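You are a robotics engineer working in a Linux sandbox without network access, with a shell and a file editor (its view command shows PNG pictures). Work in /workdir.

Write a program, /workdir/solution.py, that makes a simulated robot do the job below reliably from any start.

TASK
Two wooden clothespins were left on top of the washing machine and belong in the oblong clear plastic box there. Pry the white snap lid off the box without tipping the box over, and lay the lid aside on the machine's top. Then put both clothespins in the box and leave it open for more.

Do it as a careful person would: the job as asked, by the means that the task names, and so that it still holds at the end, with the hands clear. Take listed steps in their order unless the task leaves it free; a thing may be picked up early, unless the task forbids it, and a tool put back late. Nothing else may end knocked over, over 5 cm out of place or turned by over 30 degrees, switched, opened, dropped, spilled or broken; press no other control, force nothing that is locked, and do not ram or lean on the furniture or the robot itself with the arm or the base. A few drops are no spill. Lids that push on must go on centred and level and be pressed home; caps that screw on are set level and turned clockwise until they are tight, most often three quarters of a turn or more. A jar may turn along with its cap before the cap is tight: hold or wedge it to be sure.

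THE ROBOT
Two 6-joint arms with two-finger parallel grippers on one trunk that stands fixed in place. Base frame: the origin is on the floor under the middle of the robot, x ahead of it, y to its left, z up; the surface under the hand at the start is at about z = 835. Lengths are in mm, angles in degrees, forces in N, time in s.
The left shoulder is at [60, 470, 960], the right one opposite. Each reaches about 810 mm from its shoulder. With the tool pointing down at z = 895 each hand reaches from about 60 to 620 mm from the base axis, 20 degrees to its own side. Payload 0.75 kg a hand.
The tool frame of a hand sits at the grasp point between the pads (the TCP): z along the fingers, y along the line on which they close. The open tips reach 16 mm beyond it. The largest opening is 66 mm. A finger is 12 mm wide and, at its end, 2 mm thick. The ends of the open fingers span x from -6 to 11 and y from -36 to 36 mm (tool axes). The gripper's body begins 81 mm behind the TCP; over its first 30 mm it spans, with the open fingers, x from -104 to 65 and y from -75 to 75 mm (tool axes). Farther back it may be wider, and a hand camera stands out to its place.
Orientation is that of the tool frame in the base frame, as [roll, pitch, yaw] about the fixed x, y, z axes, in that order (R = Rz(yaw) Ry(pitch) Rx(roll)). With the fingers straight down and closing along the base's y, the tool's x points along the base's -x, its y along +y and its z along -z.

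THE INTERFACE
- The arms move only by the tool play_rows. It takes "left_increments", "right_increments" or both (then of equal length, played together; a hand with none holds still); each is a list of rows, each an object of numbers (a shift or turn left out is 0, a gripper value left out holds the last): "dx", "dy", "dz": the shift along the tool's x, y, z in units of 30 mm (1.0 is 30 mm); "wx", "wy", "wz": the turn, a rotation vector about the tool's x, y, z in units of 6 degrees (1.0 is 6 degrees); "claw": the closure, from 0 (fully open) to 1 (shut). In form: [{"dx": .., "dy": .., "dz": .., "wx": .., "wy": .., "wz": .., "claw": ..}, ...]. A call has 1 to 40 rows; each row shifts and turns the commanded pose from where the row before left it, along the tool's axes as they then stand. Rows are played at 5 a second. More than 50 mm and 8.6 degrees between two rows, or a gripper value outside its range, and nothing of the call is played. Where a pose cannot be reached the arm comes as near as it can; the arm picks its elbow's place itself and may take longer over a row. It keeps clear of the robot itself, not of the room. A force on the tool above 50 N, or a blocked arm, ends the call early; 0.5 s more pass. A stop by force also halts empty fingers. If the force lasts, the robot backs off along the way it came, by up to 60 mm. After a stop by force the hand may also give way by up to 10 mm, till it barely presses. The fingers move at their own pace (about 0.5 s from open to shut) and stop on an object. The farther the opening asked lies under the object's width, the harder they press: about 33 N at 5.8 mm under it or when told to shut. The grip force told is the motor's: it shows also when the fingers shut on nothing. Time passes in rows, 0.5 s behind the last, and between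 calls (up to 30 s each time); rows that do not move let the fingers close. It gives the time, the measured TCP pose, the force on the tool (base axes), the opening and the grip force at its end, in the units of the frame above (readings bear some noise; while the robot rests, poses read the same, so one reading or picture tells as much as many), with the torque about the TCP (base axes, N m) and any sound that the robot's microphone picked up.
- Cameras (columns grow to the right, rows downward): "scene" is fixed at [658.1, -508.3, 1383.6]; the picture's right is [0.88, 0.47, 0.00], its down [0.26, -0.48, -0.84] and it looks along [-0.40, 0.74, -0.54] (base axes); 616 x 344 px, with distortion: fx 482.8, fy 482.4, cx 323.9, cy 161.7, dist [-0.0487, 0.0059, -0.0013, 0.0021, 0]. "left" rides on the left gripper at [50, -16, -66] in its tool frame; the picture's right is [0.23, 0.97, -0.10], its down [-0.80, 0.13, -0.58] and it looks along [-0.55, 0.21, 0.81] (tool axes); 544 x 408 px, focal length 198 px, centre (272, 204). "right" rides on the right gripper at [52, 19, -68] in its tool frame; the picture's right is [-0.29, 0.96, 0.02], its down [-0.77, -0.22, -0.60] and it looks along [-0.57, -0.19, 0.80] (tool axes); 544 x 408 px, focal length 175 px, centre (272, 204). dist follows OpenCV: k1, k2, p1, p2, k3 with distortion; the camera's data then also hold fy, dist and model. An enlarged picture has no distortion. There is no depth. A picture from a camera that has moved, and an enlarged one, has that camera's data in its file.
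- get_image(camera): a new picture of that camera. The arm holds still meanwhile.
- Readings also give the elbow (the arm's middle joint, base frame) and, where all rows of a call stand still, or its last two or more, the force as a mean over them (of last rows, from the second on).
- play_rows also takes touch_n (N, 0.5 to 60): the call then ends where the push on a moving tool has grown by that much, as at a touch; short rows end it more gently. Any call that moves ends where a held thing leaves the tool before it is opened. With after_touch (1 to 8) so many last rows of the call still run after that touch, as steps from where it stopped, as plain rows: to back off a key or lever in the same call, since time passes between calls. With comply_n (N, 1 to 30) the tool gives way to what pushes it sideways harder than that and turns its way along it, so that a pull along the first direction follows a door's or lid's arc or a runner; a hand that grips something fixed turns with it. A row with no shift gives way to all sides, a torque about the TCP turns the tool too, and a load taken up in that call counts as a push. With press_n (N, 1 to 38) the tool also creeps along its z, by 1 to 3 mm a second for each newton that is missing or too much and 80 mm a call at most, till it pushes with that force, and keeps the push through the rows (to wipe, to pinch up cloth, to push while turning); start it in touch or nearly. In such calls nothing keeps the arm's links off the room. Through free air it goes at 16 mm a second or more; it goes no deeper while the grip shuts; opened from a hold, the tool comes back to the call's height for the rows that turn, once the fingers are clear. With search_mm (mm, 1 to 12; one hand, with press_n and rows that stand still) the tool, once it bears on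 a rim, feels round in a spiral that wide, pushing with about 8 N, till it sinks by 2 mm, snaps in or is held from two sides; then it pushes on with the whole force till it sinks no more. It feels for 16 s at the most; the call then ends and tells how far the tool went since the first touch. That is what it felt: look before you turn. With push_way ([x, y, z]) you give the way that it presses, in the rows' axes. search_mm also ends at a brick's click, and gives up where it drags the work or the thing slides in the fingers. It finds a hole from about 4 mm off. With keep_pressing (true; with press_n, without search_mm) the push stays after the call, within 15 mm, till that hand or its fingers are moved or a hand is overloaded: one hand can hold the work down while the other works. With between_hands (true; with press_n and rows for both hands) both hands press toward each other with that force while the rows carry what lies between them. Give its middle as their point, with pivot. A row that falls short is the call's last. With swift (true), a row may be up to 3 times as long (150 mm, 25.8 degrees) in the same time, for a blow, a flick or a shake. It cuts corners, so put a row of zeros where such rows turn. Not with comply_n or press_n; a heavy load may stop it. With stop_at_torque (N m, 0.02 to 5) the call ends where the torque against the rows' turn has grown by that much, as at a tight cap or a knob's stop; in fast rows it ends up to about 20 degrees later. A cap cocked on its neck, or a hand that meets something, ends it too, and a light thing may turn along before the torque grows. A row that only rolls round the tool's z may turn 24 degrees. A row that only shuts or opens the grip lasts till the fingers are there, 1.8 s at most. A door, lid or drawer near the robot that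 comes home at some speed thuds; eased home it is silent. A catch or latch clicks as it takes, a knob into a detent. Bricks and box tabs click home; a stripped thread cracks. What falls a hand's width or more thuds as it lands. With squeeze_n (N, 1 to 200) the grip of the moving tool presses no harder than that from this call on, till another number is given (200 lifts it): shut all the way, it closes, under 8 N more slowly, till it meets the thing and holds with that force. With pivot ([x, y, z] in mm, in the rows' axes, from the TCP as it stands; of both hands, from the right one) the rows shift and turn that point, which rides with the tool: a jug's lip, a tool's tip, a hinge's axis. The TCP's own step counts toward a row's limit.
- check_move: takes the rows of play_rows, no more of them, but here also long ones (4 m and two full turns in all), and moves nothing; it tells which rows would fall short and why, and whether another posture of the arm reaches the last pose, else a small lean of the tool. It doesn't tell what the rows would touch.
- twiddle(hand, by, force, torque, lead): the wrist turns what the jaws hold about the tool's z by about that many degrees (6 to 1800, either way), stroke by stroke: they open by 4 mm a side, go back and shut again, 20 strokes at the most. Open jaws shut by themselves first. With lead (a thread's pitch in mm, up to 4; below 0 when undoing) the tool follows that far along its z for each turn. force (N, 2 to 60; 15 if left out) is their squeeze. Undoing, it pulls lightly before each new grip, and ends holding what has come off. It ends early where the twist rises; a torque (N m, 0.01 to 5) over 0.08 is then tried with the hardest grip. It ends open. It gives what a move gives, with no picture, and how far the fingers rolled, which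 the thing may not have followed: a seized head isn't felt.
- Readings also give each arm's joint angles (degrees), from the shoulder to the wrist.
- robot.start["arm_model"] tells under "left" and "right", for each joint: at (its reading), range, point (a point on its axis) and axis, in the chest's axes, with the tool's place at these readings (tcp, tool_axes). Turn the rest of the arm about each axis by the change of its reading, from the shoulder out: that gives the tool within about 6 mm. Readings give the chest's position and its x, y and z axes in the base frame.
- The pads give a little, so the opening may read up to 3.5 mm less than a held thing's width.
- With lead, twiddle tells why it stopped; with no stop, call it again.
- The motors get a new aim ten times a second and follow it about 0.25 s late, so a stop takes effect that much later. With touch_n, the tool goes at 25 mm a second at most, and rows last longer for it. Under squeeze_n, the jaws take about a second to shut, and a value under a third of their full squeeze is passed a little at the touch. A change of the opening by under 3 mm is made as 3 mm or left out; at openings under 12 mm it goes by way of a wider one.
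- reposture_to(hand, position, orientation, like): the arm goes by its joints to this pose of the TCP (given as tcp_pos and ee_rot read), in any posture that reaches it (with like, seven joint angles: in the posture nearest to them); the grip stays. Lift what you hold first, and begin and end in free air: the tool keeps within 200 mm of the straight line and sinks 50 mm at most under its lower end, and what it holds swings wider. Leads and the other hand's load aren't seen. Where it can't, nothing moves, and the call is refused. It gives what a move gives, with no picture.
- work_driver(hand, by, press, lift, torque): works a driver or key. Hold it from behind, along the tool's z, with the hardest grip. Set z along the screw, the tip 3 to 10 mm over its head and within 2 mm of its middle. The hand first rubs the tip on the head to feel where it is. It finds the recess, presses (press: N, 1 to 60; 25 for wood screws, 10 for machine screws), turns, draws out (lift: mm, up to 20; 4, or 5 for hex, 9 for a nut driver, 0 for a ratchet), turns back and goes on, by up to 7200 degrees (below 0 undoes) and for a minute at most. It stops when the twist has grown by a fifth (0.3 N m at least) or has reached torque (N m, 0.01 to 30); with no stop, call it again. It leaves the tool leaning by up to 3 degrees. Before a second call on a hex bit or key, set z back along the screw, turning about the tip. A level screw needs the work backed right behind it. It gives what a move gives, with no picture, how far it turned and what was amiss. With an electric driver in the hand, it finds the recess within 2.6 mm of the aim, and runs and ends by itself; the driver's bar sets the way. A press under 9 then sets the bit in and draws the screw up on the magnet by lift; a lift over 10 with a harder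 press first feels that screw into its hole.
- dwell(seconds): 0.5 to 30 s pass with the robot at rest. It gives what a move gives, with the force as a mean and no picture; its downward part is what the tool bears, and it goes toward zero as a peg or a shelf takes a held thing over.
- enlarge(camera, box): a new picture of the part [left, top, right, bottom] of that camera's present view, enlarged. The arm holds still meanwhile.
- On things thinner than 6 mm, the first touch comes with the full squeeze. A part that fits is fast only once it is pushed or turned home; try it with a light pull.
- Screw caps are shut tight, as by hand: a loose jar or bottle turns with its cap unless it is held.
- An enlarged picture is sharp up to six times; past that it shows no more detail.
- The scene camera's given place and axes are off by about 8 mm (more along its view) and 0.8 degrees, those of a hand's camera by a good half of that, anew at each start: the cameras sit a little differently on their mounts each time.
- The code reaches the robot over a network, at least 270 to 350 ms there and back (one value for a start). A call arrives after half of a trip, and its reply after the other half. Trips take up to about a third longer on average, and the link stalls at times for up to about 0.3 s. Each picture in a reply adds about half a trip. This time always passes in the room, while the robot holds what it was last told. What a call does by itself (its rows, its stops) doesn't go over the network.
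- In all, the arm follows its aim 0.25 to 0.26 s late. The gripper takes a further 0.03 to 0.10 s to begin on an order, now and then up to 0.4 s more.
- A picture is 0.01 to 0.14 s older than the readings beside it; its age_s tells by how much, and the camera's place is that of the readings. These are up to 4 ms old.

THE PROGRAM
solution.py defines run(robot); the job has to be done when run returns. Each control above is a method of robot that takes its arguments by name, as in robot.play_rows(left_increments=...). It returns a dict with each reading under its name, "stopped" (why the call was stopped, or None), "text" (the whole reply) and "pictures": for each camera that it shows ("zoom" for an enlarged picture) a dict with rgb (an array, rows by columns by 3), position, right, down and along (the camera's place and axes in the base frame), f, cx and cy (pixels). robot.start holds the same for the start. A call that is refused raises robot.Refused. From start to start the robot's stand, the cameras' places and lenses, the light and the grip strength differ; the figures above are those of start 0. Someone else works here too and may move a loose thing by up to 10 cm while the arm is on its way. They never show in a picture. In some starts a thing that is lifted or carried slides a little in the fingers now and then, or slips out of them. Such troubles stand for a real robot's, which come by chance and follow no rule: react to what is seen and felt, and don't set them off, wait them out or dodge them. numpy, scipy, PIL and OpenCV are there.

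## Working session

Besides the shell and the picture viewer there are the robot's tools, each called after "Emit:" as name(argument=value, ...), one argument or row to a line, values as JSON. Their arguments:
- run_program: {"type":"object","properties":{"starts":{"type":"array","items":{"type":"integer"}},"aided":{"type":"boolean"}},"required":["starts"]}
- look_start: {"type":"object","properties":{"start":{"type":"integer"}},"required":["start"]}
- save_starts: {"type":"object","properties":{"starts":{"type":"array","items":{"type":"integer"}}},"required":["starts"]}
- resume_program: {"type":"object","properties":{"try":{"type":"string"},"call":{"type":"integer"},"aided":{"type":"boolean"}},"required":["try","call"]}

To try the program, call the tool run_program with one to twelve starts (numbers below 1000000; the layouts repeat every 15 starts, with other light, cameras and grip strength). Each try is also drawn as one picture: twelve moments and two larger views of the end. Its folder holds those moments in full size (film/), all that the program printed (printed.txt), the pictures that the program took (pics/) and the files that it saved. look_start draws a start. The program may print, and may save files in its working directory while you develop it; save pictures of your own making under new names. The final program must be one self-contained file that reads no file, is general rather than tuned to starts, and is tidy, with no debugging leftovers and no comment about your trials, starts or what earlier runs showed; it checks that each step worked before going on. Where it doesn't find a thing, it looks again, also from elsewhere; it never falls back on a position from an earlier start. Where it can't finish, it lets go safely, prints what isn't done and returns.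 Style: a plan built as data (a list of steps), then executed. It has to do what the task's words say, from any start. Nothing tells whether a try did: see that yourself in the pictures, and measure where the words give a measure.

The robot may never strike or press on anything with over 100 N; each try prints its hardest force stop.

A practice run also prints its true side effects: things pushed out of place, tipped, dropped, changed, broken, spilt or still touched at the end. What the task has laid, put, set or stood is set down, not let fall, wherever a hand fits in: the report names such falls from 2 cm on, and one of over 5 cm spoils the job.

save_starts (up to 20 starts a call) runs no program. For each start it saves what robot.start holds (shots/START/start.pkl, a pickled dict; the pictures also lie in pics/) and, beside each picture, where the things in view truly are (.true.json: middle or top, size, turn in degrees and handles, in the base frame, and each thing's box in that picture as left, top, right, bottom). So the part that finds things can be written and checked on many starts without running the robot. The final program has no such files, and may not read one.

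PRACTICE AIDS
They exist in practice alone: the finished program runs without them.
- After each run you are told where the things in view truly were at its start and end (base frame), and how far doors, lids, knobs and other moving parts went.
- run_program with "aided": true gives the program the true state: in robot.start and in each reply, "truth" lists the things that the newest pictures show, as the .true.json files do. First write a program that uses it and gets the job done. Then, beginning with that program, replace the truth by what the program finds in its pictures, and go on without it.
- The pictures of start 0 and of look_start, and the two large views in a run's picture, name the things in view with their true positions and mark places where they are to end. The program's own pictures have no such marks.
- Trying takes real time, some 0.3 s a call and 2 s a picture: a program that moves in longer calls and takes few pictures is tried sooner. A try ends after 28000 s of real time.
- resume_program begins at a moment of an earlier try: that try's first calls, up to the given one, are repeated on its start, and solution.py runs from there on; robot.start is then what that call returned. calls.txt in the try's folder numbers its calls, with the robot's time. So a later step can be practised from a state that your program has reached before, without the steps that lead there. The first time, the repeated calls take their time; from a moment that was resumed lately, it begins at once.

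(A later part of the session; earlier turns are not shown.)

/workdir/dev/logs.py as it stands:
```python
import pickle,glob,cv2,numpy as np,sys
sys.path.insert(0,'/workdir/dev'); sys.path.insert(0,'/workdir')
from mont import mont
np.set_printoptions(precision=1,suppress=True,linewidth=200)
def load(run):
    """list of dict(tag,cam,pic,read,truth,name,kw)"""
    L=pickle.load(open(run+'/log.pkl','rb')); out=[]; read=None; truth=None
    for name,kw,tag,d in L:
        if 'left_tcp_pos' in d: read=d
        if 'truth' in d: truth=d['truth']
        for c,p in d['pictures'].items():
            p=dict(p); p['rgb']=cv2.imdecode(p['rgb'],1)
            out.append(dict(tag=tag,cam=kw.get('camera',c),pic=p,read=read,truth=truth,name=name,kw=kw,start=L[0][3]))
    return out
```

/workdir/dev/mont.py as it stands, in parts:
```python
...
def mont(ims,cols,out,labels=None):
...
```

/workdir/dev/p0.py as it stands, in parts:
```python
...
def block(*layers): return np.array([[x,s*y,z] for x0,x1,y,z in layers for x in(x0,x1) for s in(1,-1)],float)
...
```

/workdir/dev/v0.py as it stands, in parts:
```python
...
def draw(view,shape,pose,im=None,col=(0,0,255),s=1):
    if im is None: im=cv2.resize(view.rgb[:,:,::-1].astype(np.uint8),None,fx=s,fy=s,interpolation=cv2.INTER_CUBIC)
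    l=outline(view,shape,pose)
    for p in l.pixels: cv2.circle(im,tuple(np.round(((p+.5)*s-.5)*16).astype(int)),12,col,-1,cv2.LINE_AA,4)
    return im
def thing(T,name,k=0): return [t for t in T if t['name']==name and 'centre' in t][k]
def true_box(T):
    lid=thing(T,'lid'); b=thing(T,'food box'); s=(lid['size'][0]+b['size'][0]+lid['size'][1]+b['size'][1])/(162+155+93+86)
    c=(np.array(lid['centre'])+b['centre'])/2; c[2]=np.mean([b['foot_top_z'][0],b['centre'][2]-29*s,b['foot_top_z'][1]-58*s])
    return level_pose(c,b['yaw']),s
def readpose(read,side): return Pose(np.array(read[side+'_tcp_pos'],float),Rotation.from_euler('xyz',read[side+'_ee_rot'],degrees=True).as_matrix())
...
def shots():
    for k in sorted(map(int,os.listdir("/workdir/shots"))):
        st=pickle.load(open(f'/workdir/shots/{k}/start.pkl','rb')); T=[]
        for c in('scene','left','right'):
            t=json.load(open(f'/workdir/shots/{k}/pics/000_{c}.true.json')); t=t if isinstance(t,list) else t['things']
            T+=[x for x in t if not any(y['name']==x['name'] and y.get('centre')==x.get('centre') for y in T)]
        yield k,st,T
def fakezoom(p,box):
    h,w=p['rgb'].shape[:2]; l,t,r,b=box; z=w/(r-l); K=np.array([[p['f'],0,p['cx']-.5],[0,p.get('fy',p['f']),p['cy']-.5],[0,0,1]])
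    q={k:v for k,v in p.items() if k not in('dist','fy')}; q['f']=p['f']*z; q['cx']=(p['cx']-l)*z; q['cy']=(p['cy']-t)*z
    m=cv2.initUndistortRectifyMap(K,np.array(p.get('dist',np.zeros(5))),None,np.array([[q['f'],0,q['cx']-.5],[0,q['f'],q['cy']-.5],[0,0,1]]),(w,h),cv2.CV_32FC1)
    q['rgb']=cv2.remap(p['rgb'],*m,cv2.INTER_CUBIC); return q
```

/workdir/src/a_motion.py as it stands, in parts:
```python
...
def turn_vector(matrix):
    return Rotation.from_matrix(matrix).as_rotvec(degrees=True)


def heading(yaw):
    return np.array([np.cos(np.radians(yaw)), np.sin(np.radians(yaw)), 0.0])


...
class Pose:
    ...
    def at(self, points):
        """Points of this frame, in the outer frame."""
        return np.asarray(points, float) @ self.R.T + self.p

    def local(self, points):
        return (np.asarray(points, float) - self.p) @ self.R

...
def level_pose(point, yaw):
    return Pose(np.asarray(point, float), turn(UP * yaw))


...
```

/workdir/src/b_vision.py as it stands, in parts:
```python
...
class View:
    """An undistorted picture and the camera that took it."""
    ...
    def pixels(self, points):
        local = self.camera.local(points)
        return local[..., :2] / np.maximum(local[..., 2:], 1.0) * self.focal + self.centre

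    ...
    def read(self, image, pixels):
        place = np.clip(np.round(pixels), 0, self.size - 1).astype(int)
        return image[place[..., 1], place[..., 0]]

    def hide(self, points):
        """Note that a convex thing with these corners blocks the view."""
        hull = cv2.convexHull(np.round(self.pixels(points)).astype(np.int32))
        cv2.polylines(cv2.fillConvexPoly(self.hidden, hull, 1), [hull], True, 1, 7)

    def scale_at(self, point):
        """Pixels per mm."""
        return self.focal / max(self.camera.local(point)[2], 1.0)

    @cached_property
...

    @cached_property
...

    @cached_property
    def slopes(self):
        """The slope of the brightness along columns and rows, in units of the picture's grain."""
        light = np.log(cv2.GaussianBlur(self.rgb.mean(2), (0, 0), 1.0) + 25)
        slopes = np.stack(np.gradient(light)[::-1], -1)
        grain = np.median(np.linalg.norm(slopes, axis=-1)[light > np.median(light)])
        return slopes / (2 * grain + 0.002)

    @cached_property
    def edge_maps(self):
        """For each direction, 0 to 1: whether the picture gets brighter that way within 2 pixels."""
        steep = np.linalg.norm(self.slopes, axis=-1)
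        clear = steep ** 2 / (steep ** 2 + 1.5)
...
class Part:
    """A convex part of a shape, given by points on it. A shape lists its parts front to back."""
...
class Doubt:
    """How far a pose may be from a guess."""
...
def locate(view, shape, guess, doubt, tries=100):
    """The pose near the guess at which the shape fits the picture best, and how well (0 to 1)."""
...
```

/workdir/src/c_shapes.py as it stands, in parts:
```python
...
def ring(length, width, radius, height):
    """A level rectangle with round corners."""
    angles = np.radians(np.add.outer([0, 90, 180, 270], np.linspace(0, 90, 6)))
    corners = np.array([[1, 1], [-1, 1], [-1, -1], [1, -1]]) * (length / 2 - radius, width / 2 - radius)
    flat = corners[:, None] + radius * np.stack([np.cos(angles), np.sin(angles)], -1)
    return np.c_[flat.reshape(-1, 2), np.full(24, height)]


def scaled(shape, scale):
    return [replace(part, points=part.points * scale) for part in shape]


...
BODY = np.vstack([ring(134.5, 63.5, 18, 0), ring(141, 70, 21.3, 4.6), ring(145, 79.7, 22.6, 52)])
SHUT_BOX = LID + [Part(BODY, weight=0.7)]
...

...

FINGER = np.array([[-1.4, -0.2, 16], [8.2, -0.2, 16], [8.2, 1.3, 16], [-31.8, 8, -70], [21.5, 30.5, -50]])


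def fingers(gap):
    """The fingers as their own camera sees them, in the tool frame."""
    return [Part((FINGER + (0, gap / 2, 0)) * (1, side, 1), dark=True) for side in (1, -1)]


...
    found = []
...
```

View /workdir/dev/m1.png

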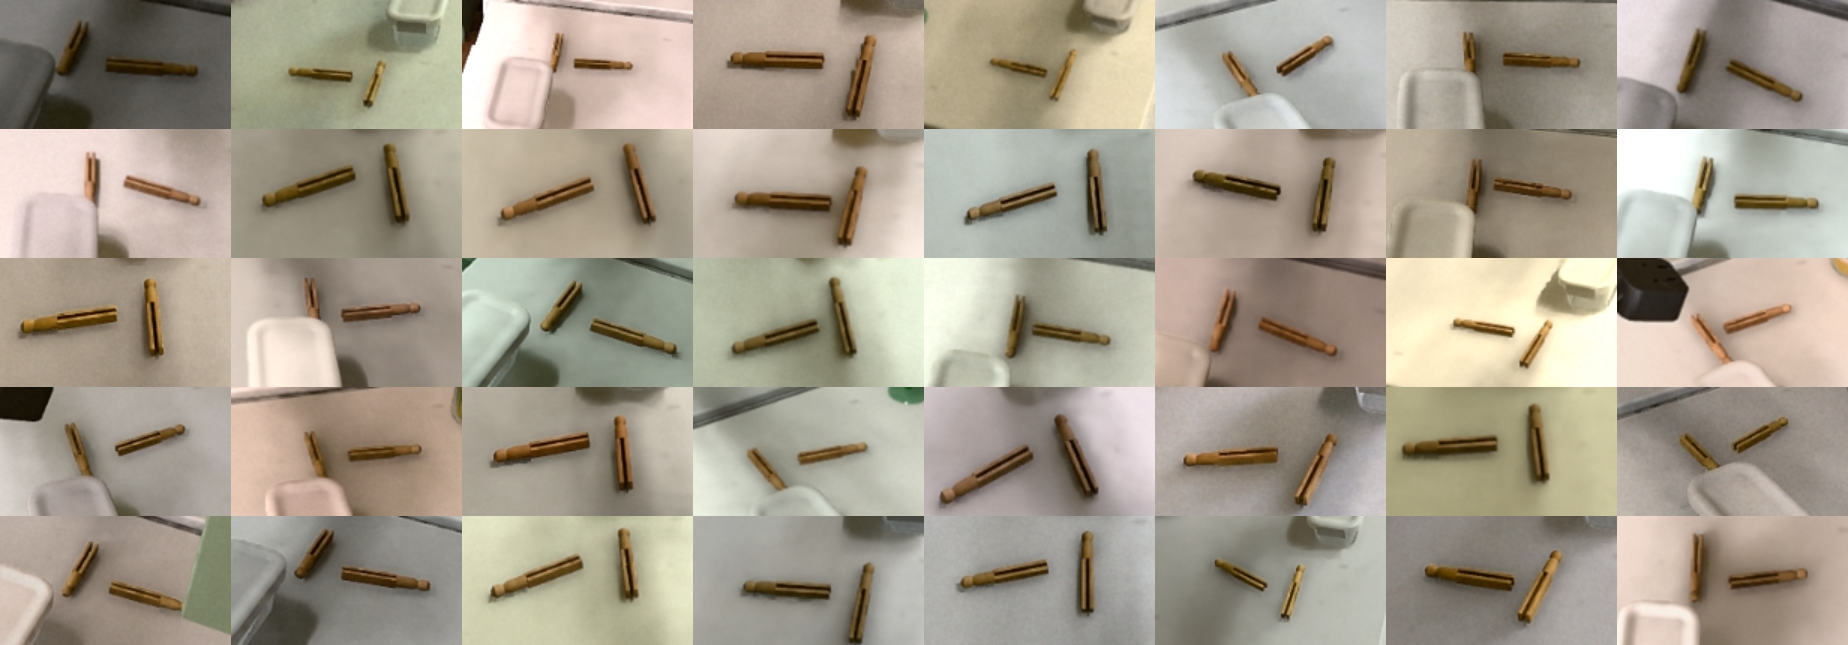

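```bash
cd /workdir && python - <<'E'
import re
p='src/b_vision.py'; s=open(p).read()
s=s.replace('''    @cached_property
    def slopes(self):
        """The slope of the brightness along columns and rows, in units of the picture's grain."""
        light = np.log(cv2.GaussianBlur(self.rgb.mean(2), (0, 0), 1.0) + 25)
''','''    @cached_property
    def colours(self):
        """The picture, in units of the white of the machine's top."""
        rgb = cv2.GaussianBlur(self.rgb, (0, 0), 1.0)
        palest = rgb.min(2) >= np.percentile(rgb.min(2), 70)
        return rgb / (np.median(rgb[palest], axis=0) + 1)

    @cached_property
    def wood(self):
        """0 to 1: whether a pixel has the colour of wood."""
        red, green, blue = self.colours.transpose(2, 0, 1)
        warmth = (red - blue) / (red + blue + 0.1)
        hue = (green - blue) / np.maximum(red - blue, 1e-3)
        return np.clip((warmth - 0.12) / 0.14, 0, 1) * ((hue > 0.2) & (hue < 1.0) & (self.hidden == 0))

    @cached_property
    def slopes(self):
        """The slope of the brightness along columns and rows, in units of the picture's grain."""
        light = np.log(cv2.GaussianBlur(self.rgb.mean(2), (0, 0), 1.0) + 25)
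''')
open(p,'w').write(s)
p='src/c_shapes.py'; s=open(p).read()
s=s.replace('''
FINGER =''','''OPEN_BOX = [Part(np.vstack([ring(155, 86, 26, 52), ring(155, 86, 26, 58)]), dark=True), Part(BODY, weight=0.7, dark=True)]

# A pin's frame: x along it and z up, from its middle.
PIN_LENGTH, PIN_RADIUS = 100.0, 6.5
PIN = [Part(np.array([[x, *radius * heading(angle)[:2]] for angle in range(0, 360, 30)
                      for x, radius in ((-50, 4.5), (-46, 6.3), (46, 6.3), (50, 4.5))]), dark=True)]

FINGER =''')
s+='''

def spot_pins(view, middle, reach, cell=2.0):
    """Wooden bars of a pin's size on the level of middle and within reach of it: (pose, match), best first."""
    steps = np.arange(-reach - 70, reach + 70, cell)
    places = middle + np.stack([*np.meshgrid(steps, steps), np.zeros((len(steps),) * 2)], -1)
    wood = cv2.remap(view.wood, view.pixels(places).astype(np.float32), None, cv2.INTER_LINEAR)
    near = np.stack(np.meshgrid(*[np.arange(-70, 70.1, cell)] * 2), -1)
    yaws, matches = np.arange(0, 180, 5), []
    for yaw in yaws:
        along, across = np.abs(near @ heading(yaw)[:2]), np.abs(near @ heading(yaw + 90)[:2])
        bar = (along < PIN_LENGTH / 2) * np.clip(PIN_RADIUS + 1 - across, 0, 3)
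        flanks = (along < 68) & (across < 28) & ((along > 60) | (across > 16))
        matches.append(cv2.filter2D(wood, -1, bar / bar.sum() - 2 * flanks / flanks.sum()))
    best = np.max(matches, axis=0) * (np.abs(places - middle).max(-1) <= reach)
    found = []
    while best.max() > 0.2:
        place = np.unravel_index(best.argmax(), best.shape)
        pose = level_pose(places[place], yaws[np.argmax([match[place] for match in matches])])
        found.append((pose, float(best[place])))
        best[(np.abs(pose.local(places)) < (85, 22, 1)).all(-1)] = 0
    return found
'''
open(p,'w').write(s)
E
cat > dev/t.py <<'E'
from v0 import *
for k,st,T in shots():
    b,s=true_box(T); pins=[level_pose(t['centre'],t['yaw']) for t in T if 'pin' in t['name']]; line=f'{k}'
    for c in('scene','left'):
        p=st['pictures'][c]; v=View(fakezoom(p,(0,0,*p['rgb'].shape[1::-1])))
        if c!='scene':
            for f in fingers(66): v.hide(readpose(st,c).at(f.points))
        t=time.time(); F=spot_pins(v,b.at([60,-80,6.5]),300)
        line+=f' | {time.time()-t:.1f}s '+' '.join(f'{m:.2f}:{min(np.linalg.norm(q.p-P.p) for q in pins):.0f}' for P,m in F)
    print(line)
L=load('/workdir/runs/015_start0'); ims=[]
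for x in L:
    if x['tag'] in('lifted','openscene','openhand') and x['name']=='enlarge':
        v=View(x['pic']); t=thing(x['truth'],'food box'); b=level_pose([*t['centre'][:2],847],t['yaw']); sh=scaled(OPEN_BOX,1.05)
        if x['cam']!='scene':
            for f in fingers(x['read'][x['cam']+'_finger_gap']): v.hide(readpose(x['read'],x['cam']).at(f.points))
        P,m=locate(v,sh,b,Doubt(25,20,6,5),150); print(x['tag'],round(m,2),P.p-b.p,turn_vector(P.R@b.R.T),v.camera.p-b.p); ims.append(draw(v,sh,P))
mont(ims,3,'/workdir/dev/m1.png')
E
cd dev; python t.py
```

```text
0 | 0.4s 0.99:13 0.98:18 0.48:145 0.46:256 0.37:220 0.35:449 0.32:197 0.29:334 0.29:346 0.25:455 0.24:196 0.21:291 0.20:230 | 0.4s 0.96:3 0.87:7 0.86:307 0.80:270 0.78:235 0.64:176 0.47:238 0.44:149 0.36:397 0.33:208 0.32:228 0.28:324 0.26:222 0.23:254 0.23:410
1 | 0.3s 0.96:32 0.87:31 0.42:187 0.34:257 0.31:192 0.31:300 0.24:382 | 0.4s 0.87:14 0.77:19 0.57:276 0.47:208 0.41:167 0.34:373 0.30:155 0.26:139 0.23:245 0.22:239 0.22:213
2 | 0.3s 0.97:21 0.78:24 0.70:197 0.28:170 0.23:306 0.21:285 | 0.3s 0.96:14 0.79:17 0.72:323 0.26:239 0.23:275
3 | 0.3s 1.00:10 0.97:10 0.41:138 0.39:386 0.37:423 | 0.3s 0.94:20 0.85:22 0.58:269 0.52:311 0.29:242
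4 | 0.4s 0.94:7 0.64:31 0.42:284 0.41:416 0.41:234 0.38:257 0.36:278 0.36:351 0.36:363 0.31:407 0.28:285 0.25:343 0.24:383 0.23:294 0.23:258 0.22:396 0.21:470 0.21:55 0.20:281 | 0.3s 0.92:27 0.85:30 0.77:232 0.66:373 0.52:285 0.49:164 0.46:336 0.41:208 0.25:247 0.21:138
5 | 0.3s 0.95:5 0.87:7 0.52:195 0.46:209 0.38:168 0.27:165 0.24:236 0.24:243 0.23:245 0.23:222 0.20:217 | 0.3s 0.93:14 0.68:218 0.66:14 0.29:415 0.26:258 0.25:179
6 | 0.3s 0.99:14 0.80:23 0.49:179 0.36:206 0.31:230 0.30:261 0.23:170 | 0.3s 0.92:5 0.87:304 0.67:7 0.55:230 0.35:170 0.32:249 0.30:234 0.27:436 0.24:197
7 | 0.3s 0.97:13 0.97:11 0.41:222 0.37:301 0.30:268 | 0.3s 0.99:34 0.95:40 0.82:298 0.67:236 0.40:235 0.36:287 0.24:212
8 | 0.3s 0.88:23 0.70:216 0.69:31 0.52:265 0.29:262 0.26:370 0.26:144 0.24:242 0.22:262 | 0.3s 0.84:295 0.82:271 0.65:310 0.53:225 0.52:242 0.52:10 0.40:11 0.32:153 0.29:224 0.27:309
9 | 0.3s 1.00:16 0.98:10 0.27:442 0.22:318 | 0.3s 0.90:17 0.86:332 0.52:21 0.24:248
10 | 0.3s 0.94:16 0.93:13 | 0.3s 0.86:26 0.79:32 0.75:265 0.52:184 0.41:303 0.28:360 0.23:263
11 | 0.3s 0.92:12 0.74:132 0.63:12 0.50:285 0.39:473 0.25:78 0.24:244 0.24:361 | 0.3s 0.91:8 0.85:267 0.83:208 0.80:337 0.79:9 0.72:163 0.57:135 0.45:414 0.34:271 0.32:392
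12 | 0.3s 0.92:14 0.92:15 0.43:261 0.42:303 0.39:270 0.31:298 0.22:188 0.22:265 | 0.3s 0.93:33 0.54:54 0.21:373
13 | 0.3s 0.98:11 0.94:13 0.22:253 | 0.3s 0.98:16 0.81:17 0.41:317 0.30:415
14 | 0.4s 0.96:12 0.72:3 0.52:205 0.50:267 0.43:181 0.42:273 0.32:145 0.27:262 0.25:338 0.21:248 | 0.3s 0.89:32 0.41:36 0.40:415 0.39:152 0.30:191 0.27:414
15 | 0.3s 0.99:6 0.85:8 0.49:239 0.32:196 0.26:179 0.24:232 0.23:284 | 0.4s 0.87:285 0.74:9 0.64:245 0.41:227 0.39:225 0.39:13 0.30:201 0.28:468 0.28:250 0.26:203
16 | 0.3s 0.99:10 0.96:10 0.44:196 0.26:319 0.22:238 | 0.4s 0.97:19 0.70:21 0.33:173 0.31:185 0.30:368 0.28:280 0.21:343 0.20:269
17 | 0.3s 0.95:33 0.57:40 0.38:364 0.38:303 0.21:314 0.20:321 | 0.3s 0.87:20 0.73:301 0.52:23 0.52:266 0.27:301 0.25:244
18 | 0.3s 0.99:24 0.99:26 0.36:187 0.29:241 0.29:261 0.25:150 0.21:456 0.21:380 | 0.3s 0.88:21 0.59:23 0.52:260 0.22:284 0.20:232
19 | 0.4s 0.92:4 0.66:28 0.60:304 0.40:264 0.33:443 0.33:257 0.24:245 0.24:268 0.22:59 0.20:231 | 0.3s 0.82:16 0.77:181 0.65:17 0.59:139 0.34:343 0.28:328
1001 | 0.3s 0.89:12 0.69:279 0.64:29 0.21:210 | 0.3s 0.91:12 0.48:12 0.37:423 0.29:243 0.22:264
2002 | 0.3s 0.98:20 0.94:17 0.65:267 0.56:455 0.53:209 0.45:390 0.35:331 0.23:215 | 0.3s 0.83:32 0.82:35 0.52:223 0.34:356 0.26:339 0.25:283
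3003 | 0.3s 0.95:31 0.83:28 0.81:434 0.74:387 0.68:291 0.56:271 0.36:311 0.24:353 | 0.3s 0.86:19 0.75:304 0.70:16 0.30:278
4004 | 0.4s 0.90:9 0.67:18 0.50:181 0.38:227 0.24:174 0.23:159 0.22:318 | 0.4s 0.86:167 0.78:37 0.74:247 0.58:41 0.55:97 0.41:153 0.32:193 0.29:256 0.25:281 0.23:312 0.20:62
5005 | 0.3s 0.98:16 0.93:20 0.58:243 0.48:294 0.27:190 0.25:264 0.21:141 | 0.3s 0.95:19 0.51:23 0.21:421 0.21:411
6006 | 0.4s 0.97:5 0.79:8 0.50:148 0.31:215 0.29:360 0.27:155 0.27:276 0.25:267 0.24:195 | 0.4s 0.94:4 0.91:330 0.81:8 0.66:341 0.50:264 0.46:175 0.41:267 0.35:159 0.30:265 0.26:197 0.25:134 0.24:237 0.20:26 0.20:148
7007 | 0.4s 0.99:7 0.97:4 0.34:430 0.32:294 0.32:268 0.30:139 | 0.4s 0.98:19 0.81:244 0.79:22 0.69:165 0.56:264 0.55:98 0.45:80 0.25:80 0.23:282
8008 | 0.4s 0.93:26 0.82:20 0.61:184 0.49:226 0.43:226 0.34:297 0.28:168 0.28:248 | 0.4s 0.97:14 0.85:14 0.52:310 0.40:416 0.28:283 0.21:238 0.20:411
9009 | 0.3s 0.97:19 0.96:14 0.37:146 0.27:182 0.21:235 | 0.3s 0.97:13 0.64:17 0.57:376
10010 | 0.4s 0.98:16 0.97:15 0.37:218 0.35:205 0.22:260 0.20:157 | 0.4s 0.92:10 0.91:9 0.75:221 0.61:310 0.36:238 0.33:264 0.31:260 0.22:276 0.22:173 0.21:428
123456 | 0.4s 0.98:17 0.93:15 0.36:242 0.21:436 0.21:341 0.21:40 0.21:250 | 0.3s 0.90:10 0.71:11 0.55:255 0.52:264 0.25:129 0.23:302
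234567 | 0.4s 0.99:15 0.86:30 0.75:177 0.65:239 0.39:198 0.23:318 | 0.3s 0.97:41 0.59:64 0.31:447 0.27:412
345678 | 0.3s 0.97:4 0.92:11 0.30:462 0.21:274 0.20:406 | 0.4s 0.92:14 0.90:15 0.55:254 0.41:233 0.21:272
456789 | 0.4s 0.99:33 0.99:32 0.47:447 0.40:472 0.32:204 0.26:296 | 0.4s 0.99:16 0.88:19 0.58:403 0.34:382 0.25:245 0.24:241 0.21:322
567890 | 0.4s 0.96:16 0.92:12 0.78:439 0.69:237 0.47:213 0.37:360 0.33:299 0.25:166 0.24:308 0.22:272 | 0.4s 0.85:147 0.85:12 0.83:184 0.81:247 0.75:323 0.75:110 0.65:14 0.62:214 0.40:262 0.32:125 0.26:361 0.21:178 0.21:250 0.20:378
678901 | 0.4s 0.94:24 0.87:22 0.40:185 0.36:192 0.34:252 0.31:445 0.25:214 0.25:262 0.24:466 | 0.4s 0.98:9 0.89:308 0.87:14 0.50:249 0.37:269 0.34:197 0.32:201
789012 | 0.3s 0.95:12 0.93:11 0.41:343 0.31:278 0.29:327 0.21:178 | 0.3s 0.97:44 0.82:320 0.63:82 0.59:213 0.44:161 0.33:400 0.25:131
890123 | 0.4s 0.97:8 0.87:8 0.83:384 0.70:333 0.47:271 0.38:285 0.37:256 0.34:429 0.34:400 0.30:415 0.29:293 0.28:194 0.22:271 0.21:372 0.21:213 0.20:403 0.20:273 | 0.4s 0.95:13 0.93:12 0.80:268 0.55:356 0.39:279 0.36:195 0.33:191 0.25:241 0.24:314 0.24:209 0.24:380 0.22:182 0.21:347
901234 | 0.4s 0.99:3 0.86:427 0.81:359 0.73:21 0.37:305 0.29:65 0.26:214 0.26:254 0.22:32 0.22:257 | 0.4s 0.90:19 0.77:21 0.72:328 0.30:264 0.23:393
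999999 | 0.3s 0.98:13 0.95:12 0.48:351 0.39:367 0.22:275 | 0.3s 0.90:10 0.67:17 0.44:232 0.40:371 0.32:275 0.20:168
lifted 0.3 [ 0.8 -8.6 -7.9] [ 2.7 -2.3 -3.3] [-57.2 146.7 114.4]
lifted 0.34 [ -8.5  -4.6 -11. ] [-2.9  0.3  1.6] [   1.8 -178.4   82.7]
lifted 0.62 [-12.7  -7.6   0.5] [1.5 0.7 1.2] [ 128.7 -233.2   80.1]
openscene 0.45 [44.3 26.6 -2.1] [-4.7  1.6  8.3] [ 245.1 -508.3  536.6]
openhand 0.89 [ 9.4 -5.7 -9.4] [ 0.3 -1.8 -2.2] [-24.  119.9 224.5]
openhand 0.78 [ 8.2 -7.9 -9.5] [ 0.5 -1.9 -2.3] [-22.8  89.2 166.2]
openhand 0.88 [  7.7  -3.7 -10.4] [ 0.5 -1.2 -2.3] [-19.   72.3 217.9]
openhand 0.68 [  9.5 -11.2 -21.4] [ 0.4  0.2 -2.4] [-47.   80.2 231.5]
```

View /workdir/dev/m1.png

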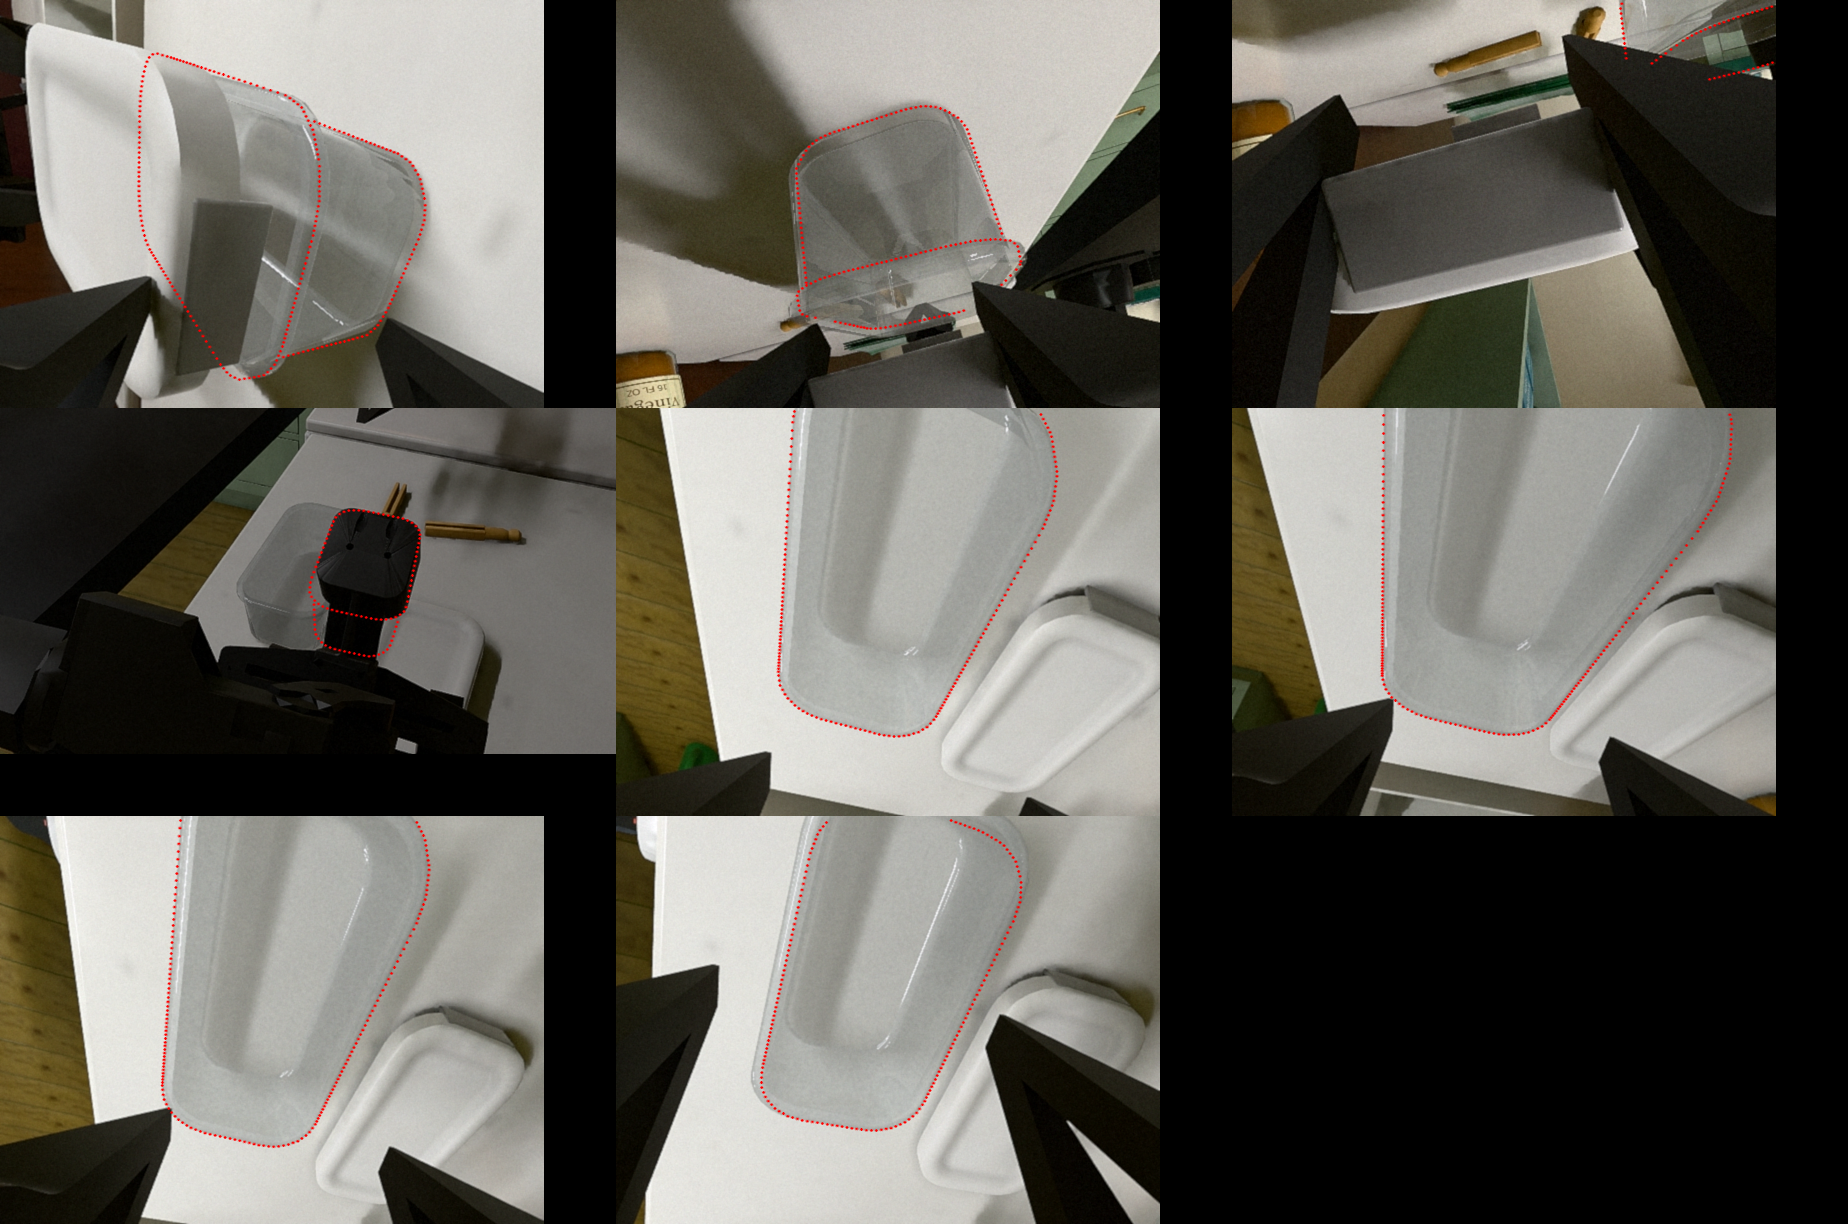

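```bash
cd /workdir && python - <<'E'
p='src/b_vision.py'; s=open(p).read()
s=s.replace('''    @cached_property
    def slopes(self):''','''    @cached_property
    def pale(self):
        """0 or 1: whether a pixel has the colour of the machine's top, lit or shaded."""
        least, most = self.colours.min(2), self.colours.max(2)
        return ((least > 0.22) & (least > 0.6 * most)).astype(np.float32)

    @cached_property
    def slopes(self):''')
s=s.replace('''    def hide(self, points):''','''    def sample(self, image, points, unseen=0.0):
        """The values of an image at a grid of points."""
        image = np.where(self.hidden, unseen, image).astype(np.float32)
        return cv2.remap(image, self.pixels(points).astype(np.float32), None, cv2.INTER_LINEAR, borderValue=unseen)

    def hide(self, points):''')
s=s.replace("((hue > 0.2) & (hue < 1.0) & (self.hidden == 0))","((hue > 0.2) & (hue < 1.0))")
open(p,'w').write(s)
p='src/c_shapes.py'; s=open(p).read()
s=s.replace("    wood = cv2.remap(view.wood, view.pixels(places).astype(np.float32), None, cv2.INTER_LINEAR)\n",
"    wood, clutter = view.sample(view.wood, places), view.sample(1 - view.pale, places, unseen=0.4)\n")
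s=s.replace("cv2.filter2D(wood, -1, bar / bar.sum() - 2 * flanks / flanks.sum())","cv2.filter2D(wood, -1, bar / bar.sum()) - cv2.filter2D(clutter, -1, 2 * flanks / flanks.sum())")
open(p,'w').write(s)
E
cat > dev/t.py <<'E'
from v0 import *
good={'scene':[],'left':[]};bad={'scene':[],'left':[]};block=[]
for k,st,T in shots():
    b,s=true_box(T); pins=[level_pose(t['centre'],t['yaw']) for t in T if 'pin' in t['name']]
    for c in('scene','left'):
        p=st['pictures'][c]; v=View(fakezoom(p,(0,0,*p['rgb'].shape[1::-1])))
        if c!='scene':
            for f in fingers(66): v.hide(readpose(st,c).at(f.points))
        else: block.append(v.camera.p)
        for P,m in spot_pins(v,b.at([60,-80,6.5]),300):
            (good if min(np.linalg.norm(q.p-P.p) for q in pins)<66 else bad)[c].append((round(m,2),k))
for c in good: print(c,len(good[c]),sorted(good[c])[:10],'\n  bad',sorted(bad[c])[::-1][:10])
print(np.min(block,0),np.max(block,0), sorted(np.round(np.array(block)[:,0])))
E
cd dev; python t.py
```

```text
scene 96 [(0.2, 6), (0.2, 18), (0.2, 3003), (0.21, 16), (0.21, 1001), (0.21, 10010), (0.21, 345678), (0.21, 999999), (0.22, 19), (0.23, 123456)] 
  bad [(0.84, 901234), (0.83, 11), (0.77, 3003), (0.72, 890123), (0.71, 3003), (0.65, 9009), (0.63, 0), (0.62, 9009), (0.61, 3003), (0.59, 2002)]
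left 89 [(0.2, 16), (0.2, 345678), (0.2, 567890), (0.2, 678901), (0.21, 1), (0.21, 5), (0.21, 9), (0.21, 123456), (0.22, 4), (0.24, 6006)] 
  bad [(0.73, 7), (0.72, 10010), (0.68, 5), (0.63, 789012), (0.6, 567890), (0.57, 2002), (0.55, 6006), (0.53, 8008), (0.52, 123456), (0.52, 1)]
[ 110.5 -899.9 1372.3] [ 707.9  925.7 1830.2] [np.float64(110.0), np.float64(169.0), np.float64(182.0), np.float64(206.0), np.float64(212.0), np.float64(222.0), np.float64(225.0), np.float64(254.0), np.float64(270.0), np.float64(270.0), np.float64(288.0), np.float64(313.0), np.float64(324.0), np.float64(326.0), np.float64(337.0), np.float64(338.0), np.float64(398.0), np.float64(436.0), np.float64(450.0), np.float64(458.0), np.float64(465.0), np.float64(474.0), np.float64(476.0), np.float64(483.0), np.float64(488.0), np.float64(514.0), np.float64(515.0), np.float64(519.0), np.float64(524.0), np.float64(533.0), np.float64(534.0), np.float64(544.0), np.float64(558.0), np.float64(561.0), np.float64(616.0), np.float64(619.0), np.float64(619.0), np.float64(658.0), np.float64(668.0), np.float64(708.0)]
```

```bash
cd /workdir && cat > dev/t.py <<'E'
from v0 import *
ims=[];lab=[];good=[]
for k,st,T in shots():
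    b,s=true_box(T); pins=[level_pose(t['centre'],t['yaw']) for t in T if 'pin' in t['name']]
    for c in('scene','left'):
        p=st['pictures'][c]; v=View(fakezoom(p,(0,0,*p['rgb'].shape[1::-1])))
        if c!='scene':
            for f in fingers(66): v.hide(readpose(st,c).at(f.points))
        g=[]
        for P,m in spot_pins(v,b.at([60,-80,6.5]),300):
            if min(np.linalg.norm(q.p-P.p) for q in pins)<66: g.append(m)
            elif m>0.45:
                ims.append(cv2.resize(cv2.getRectSubPix(v.rgb[:,:,::-1].astype(np.uint8),(100,100),tuple(v.pixels(P.p))),None,fx=2,fy=2)); lab.append(f'{m:.2f} {b.local(P.p)[:2].round()}')
        if c=='scene': good.append((g+[0,0])[:3])
print(np.sort(good,0)[:6].T.round(2).tolist(),np.max(good,0)[2],len(ims))
if ims: mont(ims[:32],8,'/workdir/dev/m1.png',lab)
E
cd dev; python t.py
```

```text
[[0.88, 0.89, 0.91, 0.92, 0.92, 0.93], [0.57, 0.65, 0.66, 0.67, 0.68, 0.68], [0.0, 0.0, 0.0, 0.0, 0.0, 0.0]] 0.28342247009277344 47
```

View /workdir/dev/m1.png

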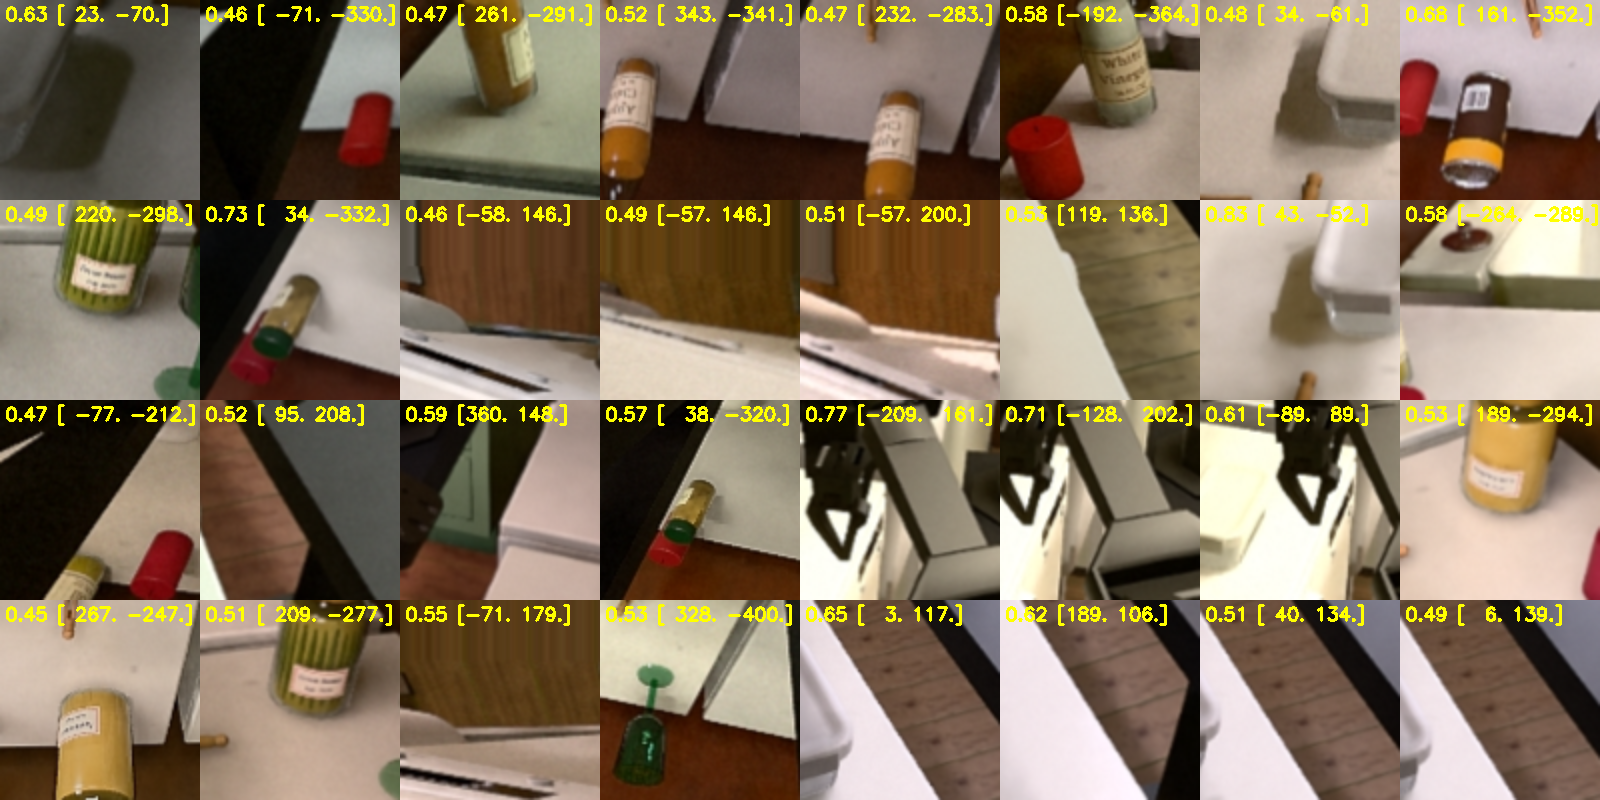

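```bash
cd /workdir && cat > dev/t2.py <<'E'
from v0 import *
np.set_printoptions(precision=2)
rows=[]
for k,st,T in shots():
    b,s=true_box(T); pins=[level_pose(t['centre'],t['yaw']) for t in T if 'pin' in t['name']]
    p=st['pictures']['scene']; v=View(fakezoom(p,(0,0,616,344)))
    F=[P for P,m in spot_pins(v,b.at([170,-80,6.5]),100) if min(np.linalg.norm(q.p-P.p) for q in pins)<66][:1]
    c=v.read(v.colours,v.pixels(F[0].at([[x,y,0] for x in range(-40,41,4) for y in(-3,0,3)])))
    g=b.at([[x,y,0] for x in range(-100,100,4) for y in range(-120,60,4)]); d=v.read(v.colours,v.pixels(g)); d=d[np.argsort(-(d[:,0]-d[:,2])/(d[:,0]+d[:,2]+.1))[:60]]
    f=lambda c:[np.median((c[:,0]-c[:,1])/(c[:,0]+c[:,1]+.1)),np.median((c[:,0]-c[:,2])/(c[:,0]+c[:,2]+.1)),np.median((c[:,1]-c[:,2])/(c[:,0]-c[:,2])),np.median(c[:,0])]
    rows.append(f(c)+f(d))
rows=np.array(rows); print(np.percentile(rows,[0,5,25,50,75,95,100],axis=0)); print(rows[np.argsort(-rows[:,5])[:8]])
E
cd dev; python t2.py
```

```text
[[0.09 0.28 0.44 0.34 0.01 0.03 0.59 0.1 ]
 [0.11 0.31 0.49 0.42 0.01 0.06 0.63 0.39]
 [0.12 0.38 0.55 0.48 0.02 0.09 0.71 0.45]
 [0.13 0.44 0.61 0.54 0.02 0.12 0.78 0.48]
 [0.15 0.48 0.64 0.57 0.03 0.16 0.83 0.53]
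 [0.17 0.56 0.68 0.65 0.05 0.25 0.88 0.64]
 [0.2  0.65 0.75 0.68 0.06 0.3  0.94 0.78]]
[[0.17 0.65 0.63 0.5  0.04 0.3  0.84 0.35]
 [0.13 0.46 0.64 0.54 0.06 0.29 0.75 0.1 ]
 [0.15 0.47 0.61 0.44 0.06 0.25 0.72 0.48]
 [0.15 0.48 0.59 0.55 0.05 0.21 0.71 0.46]
 [0.15 0.43 0.56 0.53 0.04 0.19 0.73 0.43]
 [0.2  0.57 0.54 0.59 0.03 0.18 0.79 0.41]
 [0.13 0.28 0.49 0.68 0.03 0.17 0.83 0.45]
 [0.11 0.43 0.67 0.51 0.02 0.17 0.84 0.49]]
```

```bash
cd /workdir && python - <<'E'
p='src/b_vision.py'; s=open(p).read()
a=s.index('        warmth = (red'); b=s.index('    @cached_property\n    def pale')
s=s[:a]+'''        warmth, redness = (red - blue) / (red + blue + 0.1), (red - green) / (red + green + 0.1)
        brown = np.minimum((warmth - 0.12) / 0.14, (redness - 0.04) / 0.05)
        return np.clip(brown, 0, 1) * (green - blue > 0.2 * (red - blue))

'''+s[b:]
s=s.replace("return ((least > 0.22) & (least > 0.6 * most)).astype(np.float32)","return ((least > 0.12) & (least > 0.45 * most)) * (1 - self.wood)").replace('"""0 or 1: whether a pixel has the colour of the machine','"""0 to 1: whether a pixel has the colour of the machine')
open(p,'w').write(s)
p='src/c_shapes.py'; s=open(p).read()
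a=s.index('        along, across = np.abs'); b=s.index('    best = np.max(matches')
s=s[:a]+'''        along, across = np.abs(near @ heading(yaw)[:2]), near @ heading(yaw + 90)[:2]
        bar = (along < PIN_LENGTH / 2) * np.clip(PIN_RADIUS + 1 - np.abs(across), 0, 3)
        flank = (along < 68) & (across > 0) & (across < 26) & ((along > 60) | (across > 14))
        beside = [cv2.filter2D(clutter, -1, side / flank.sum()) for side in (flank, flank[::-1, ::-1])]
        matches.append(cv2.filter2D(wood, -1, bar / bar.sum()) - 1.5 * np.maximum(*beside))
'''+s[b:]
s=s.replace("while best.max() > 0.2:","while best.max() > 0.3:")
open(p,'w').write(s)
E
cd dev; sed -i 's/m>0.45/m>0.3/' t.py; python t.py
```

```text
[[0.87, 0.88, 0.88, 0.89, 0.9, 0.91], [0.57, 0.59, 0.63, 0.65, 0.66, 0.68], [0.0, 0.0, 0.0, 0.0, 0.0, 0.0]] 0.0 61
```

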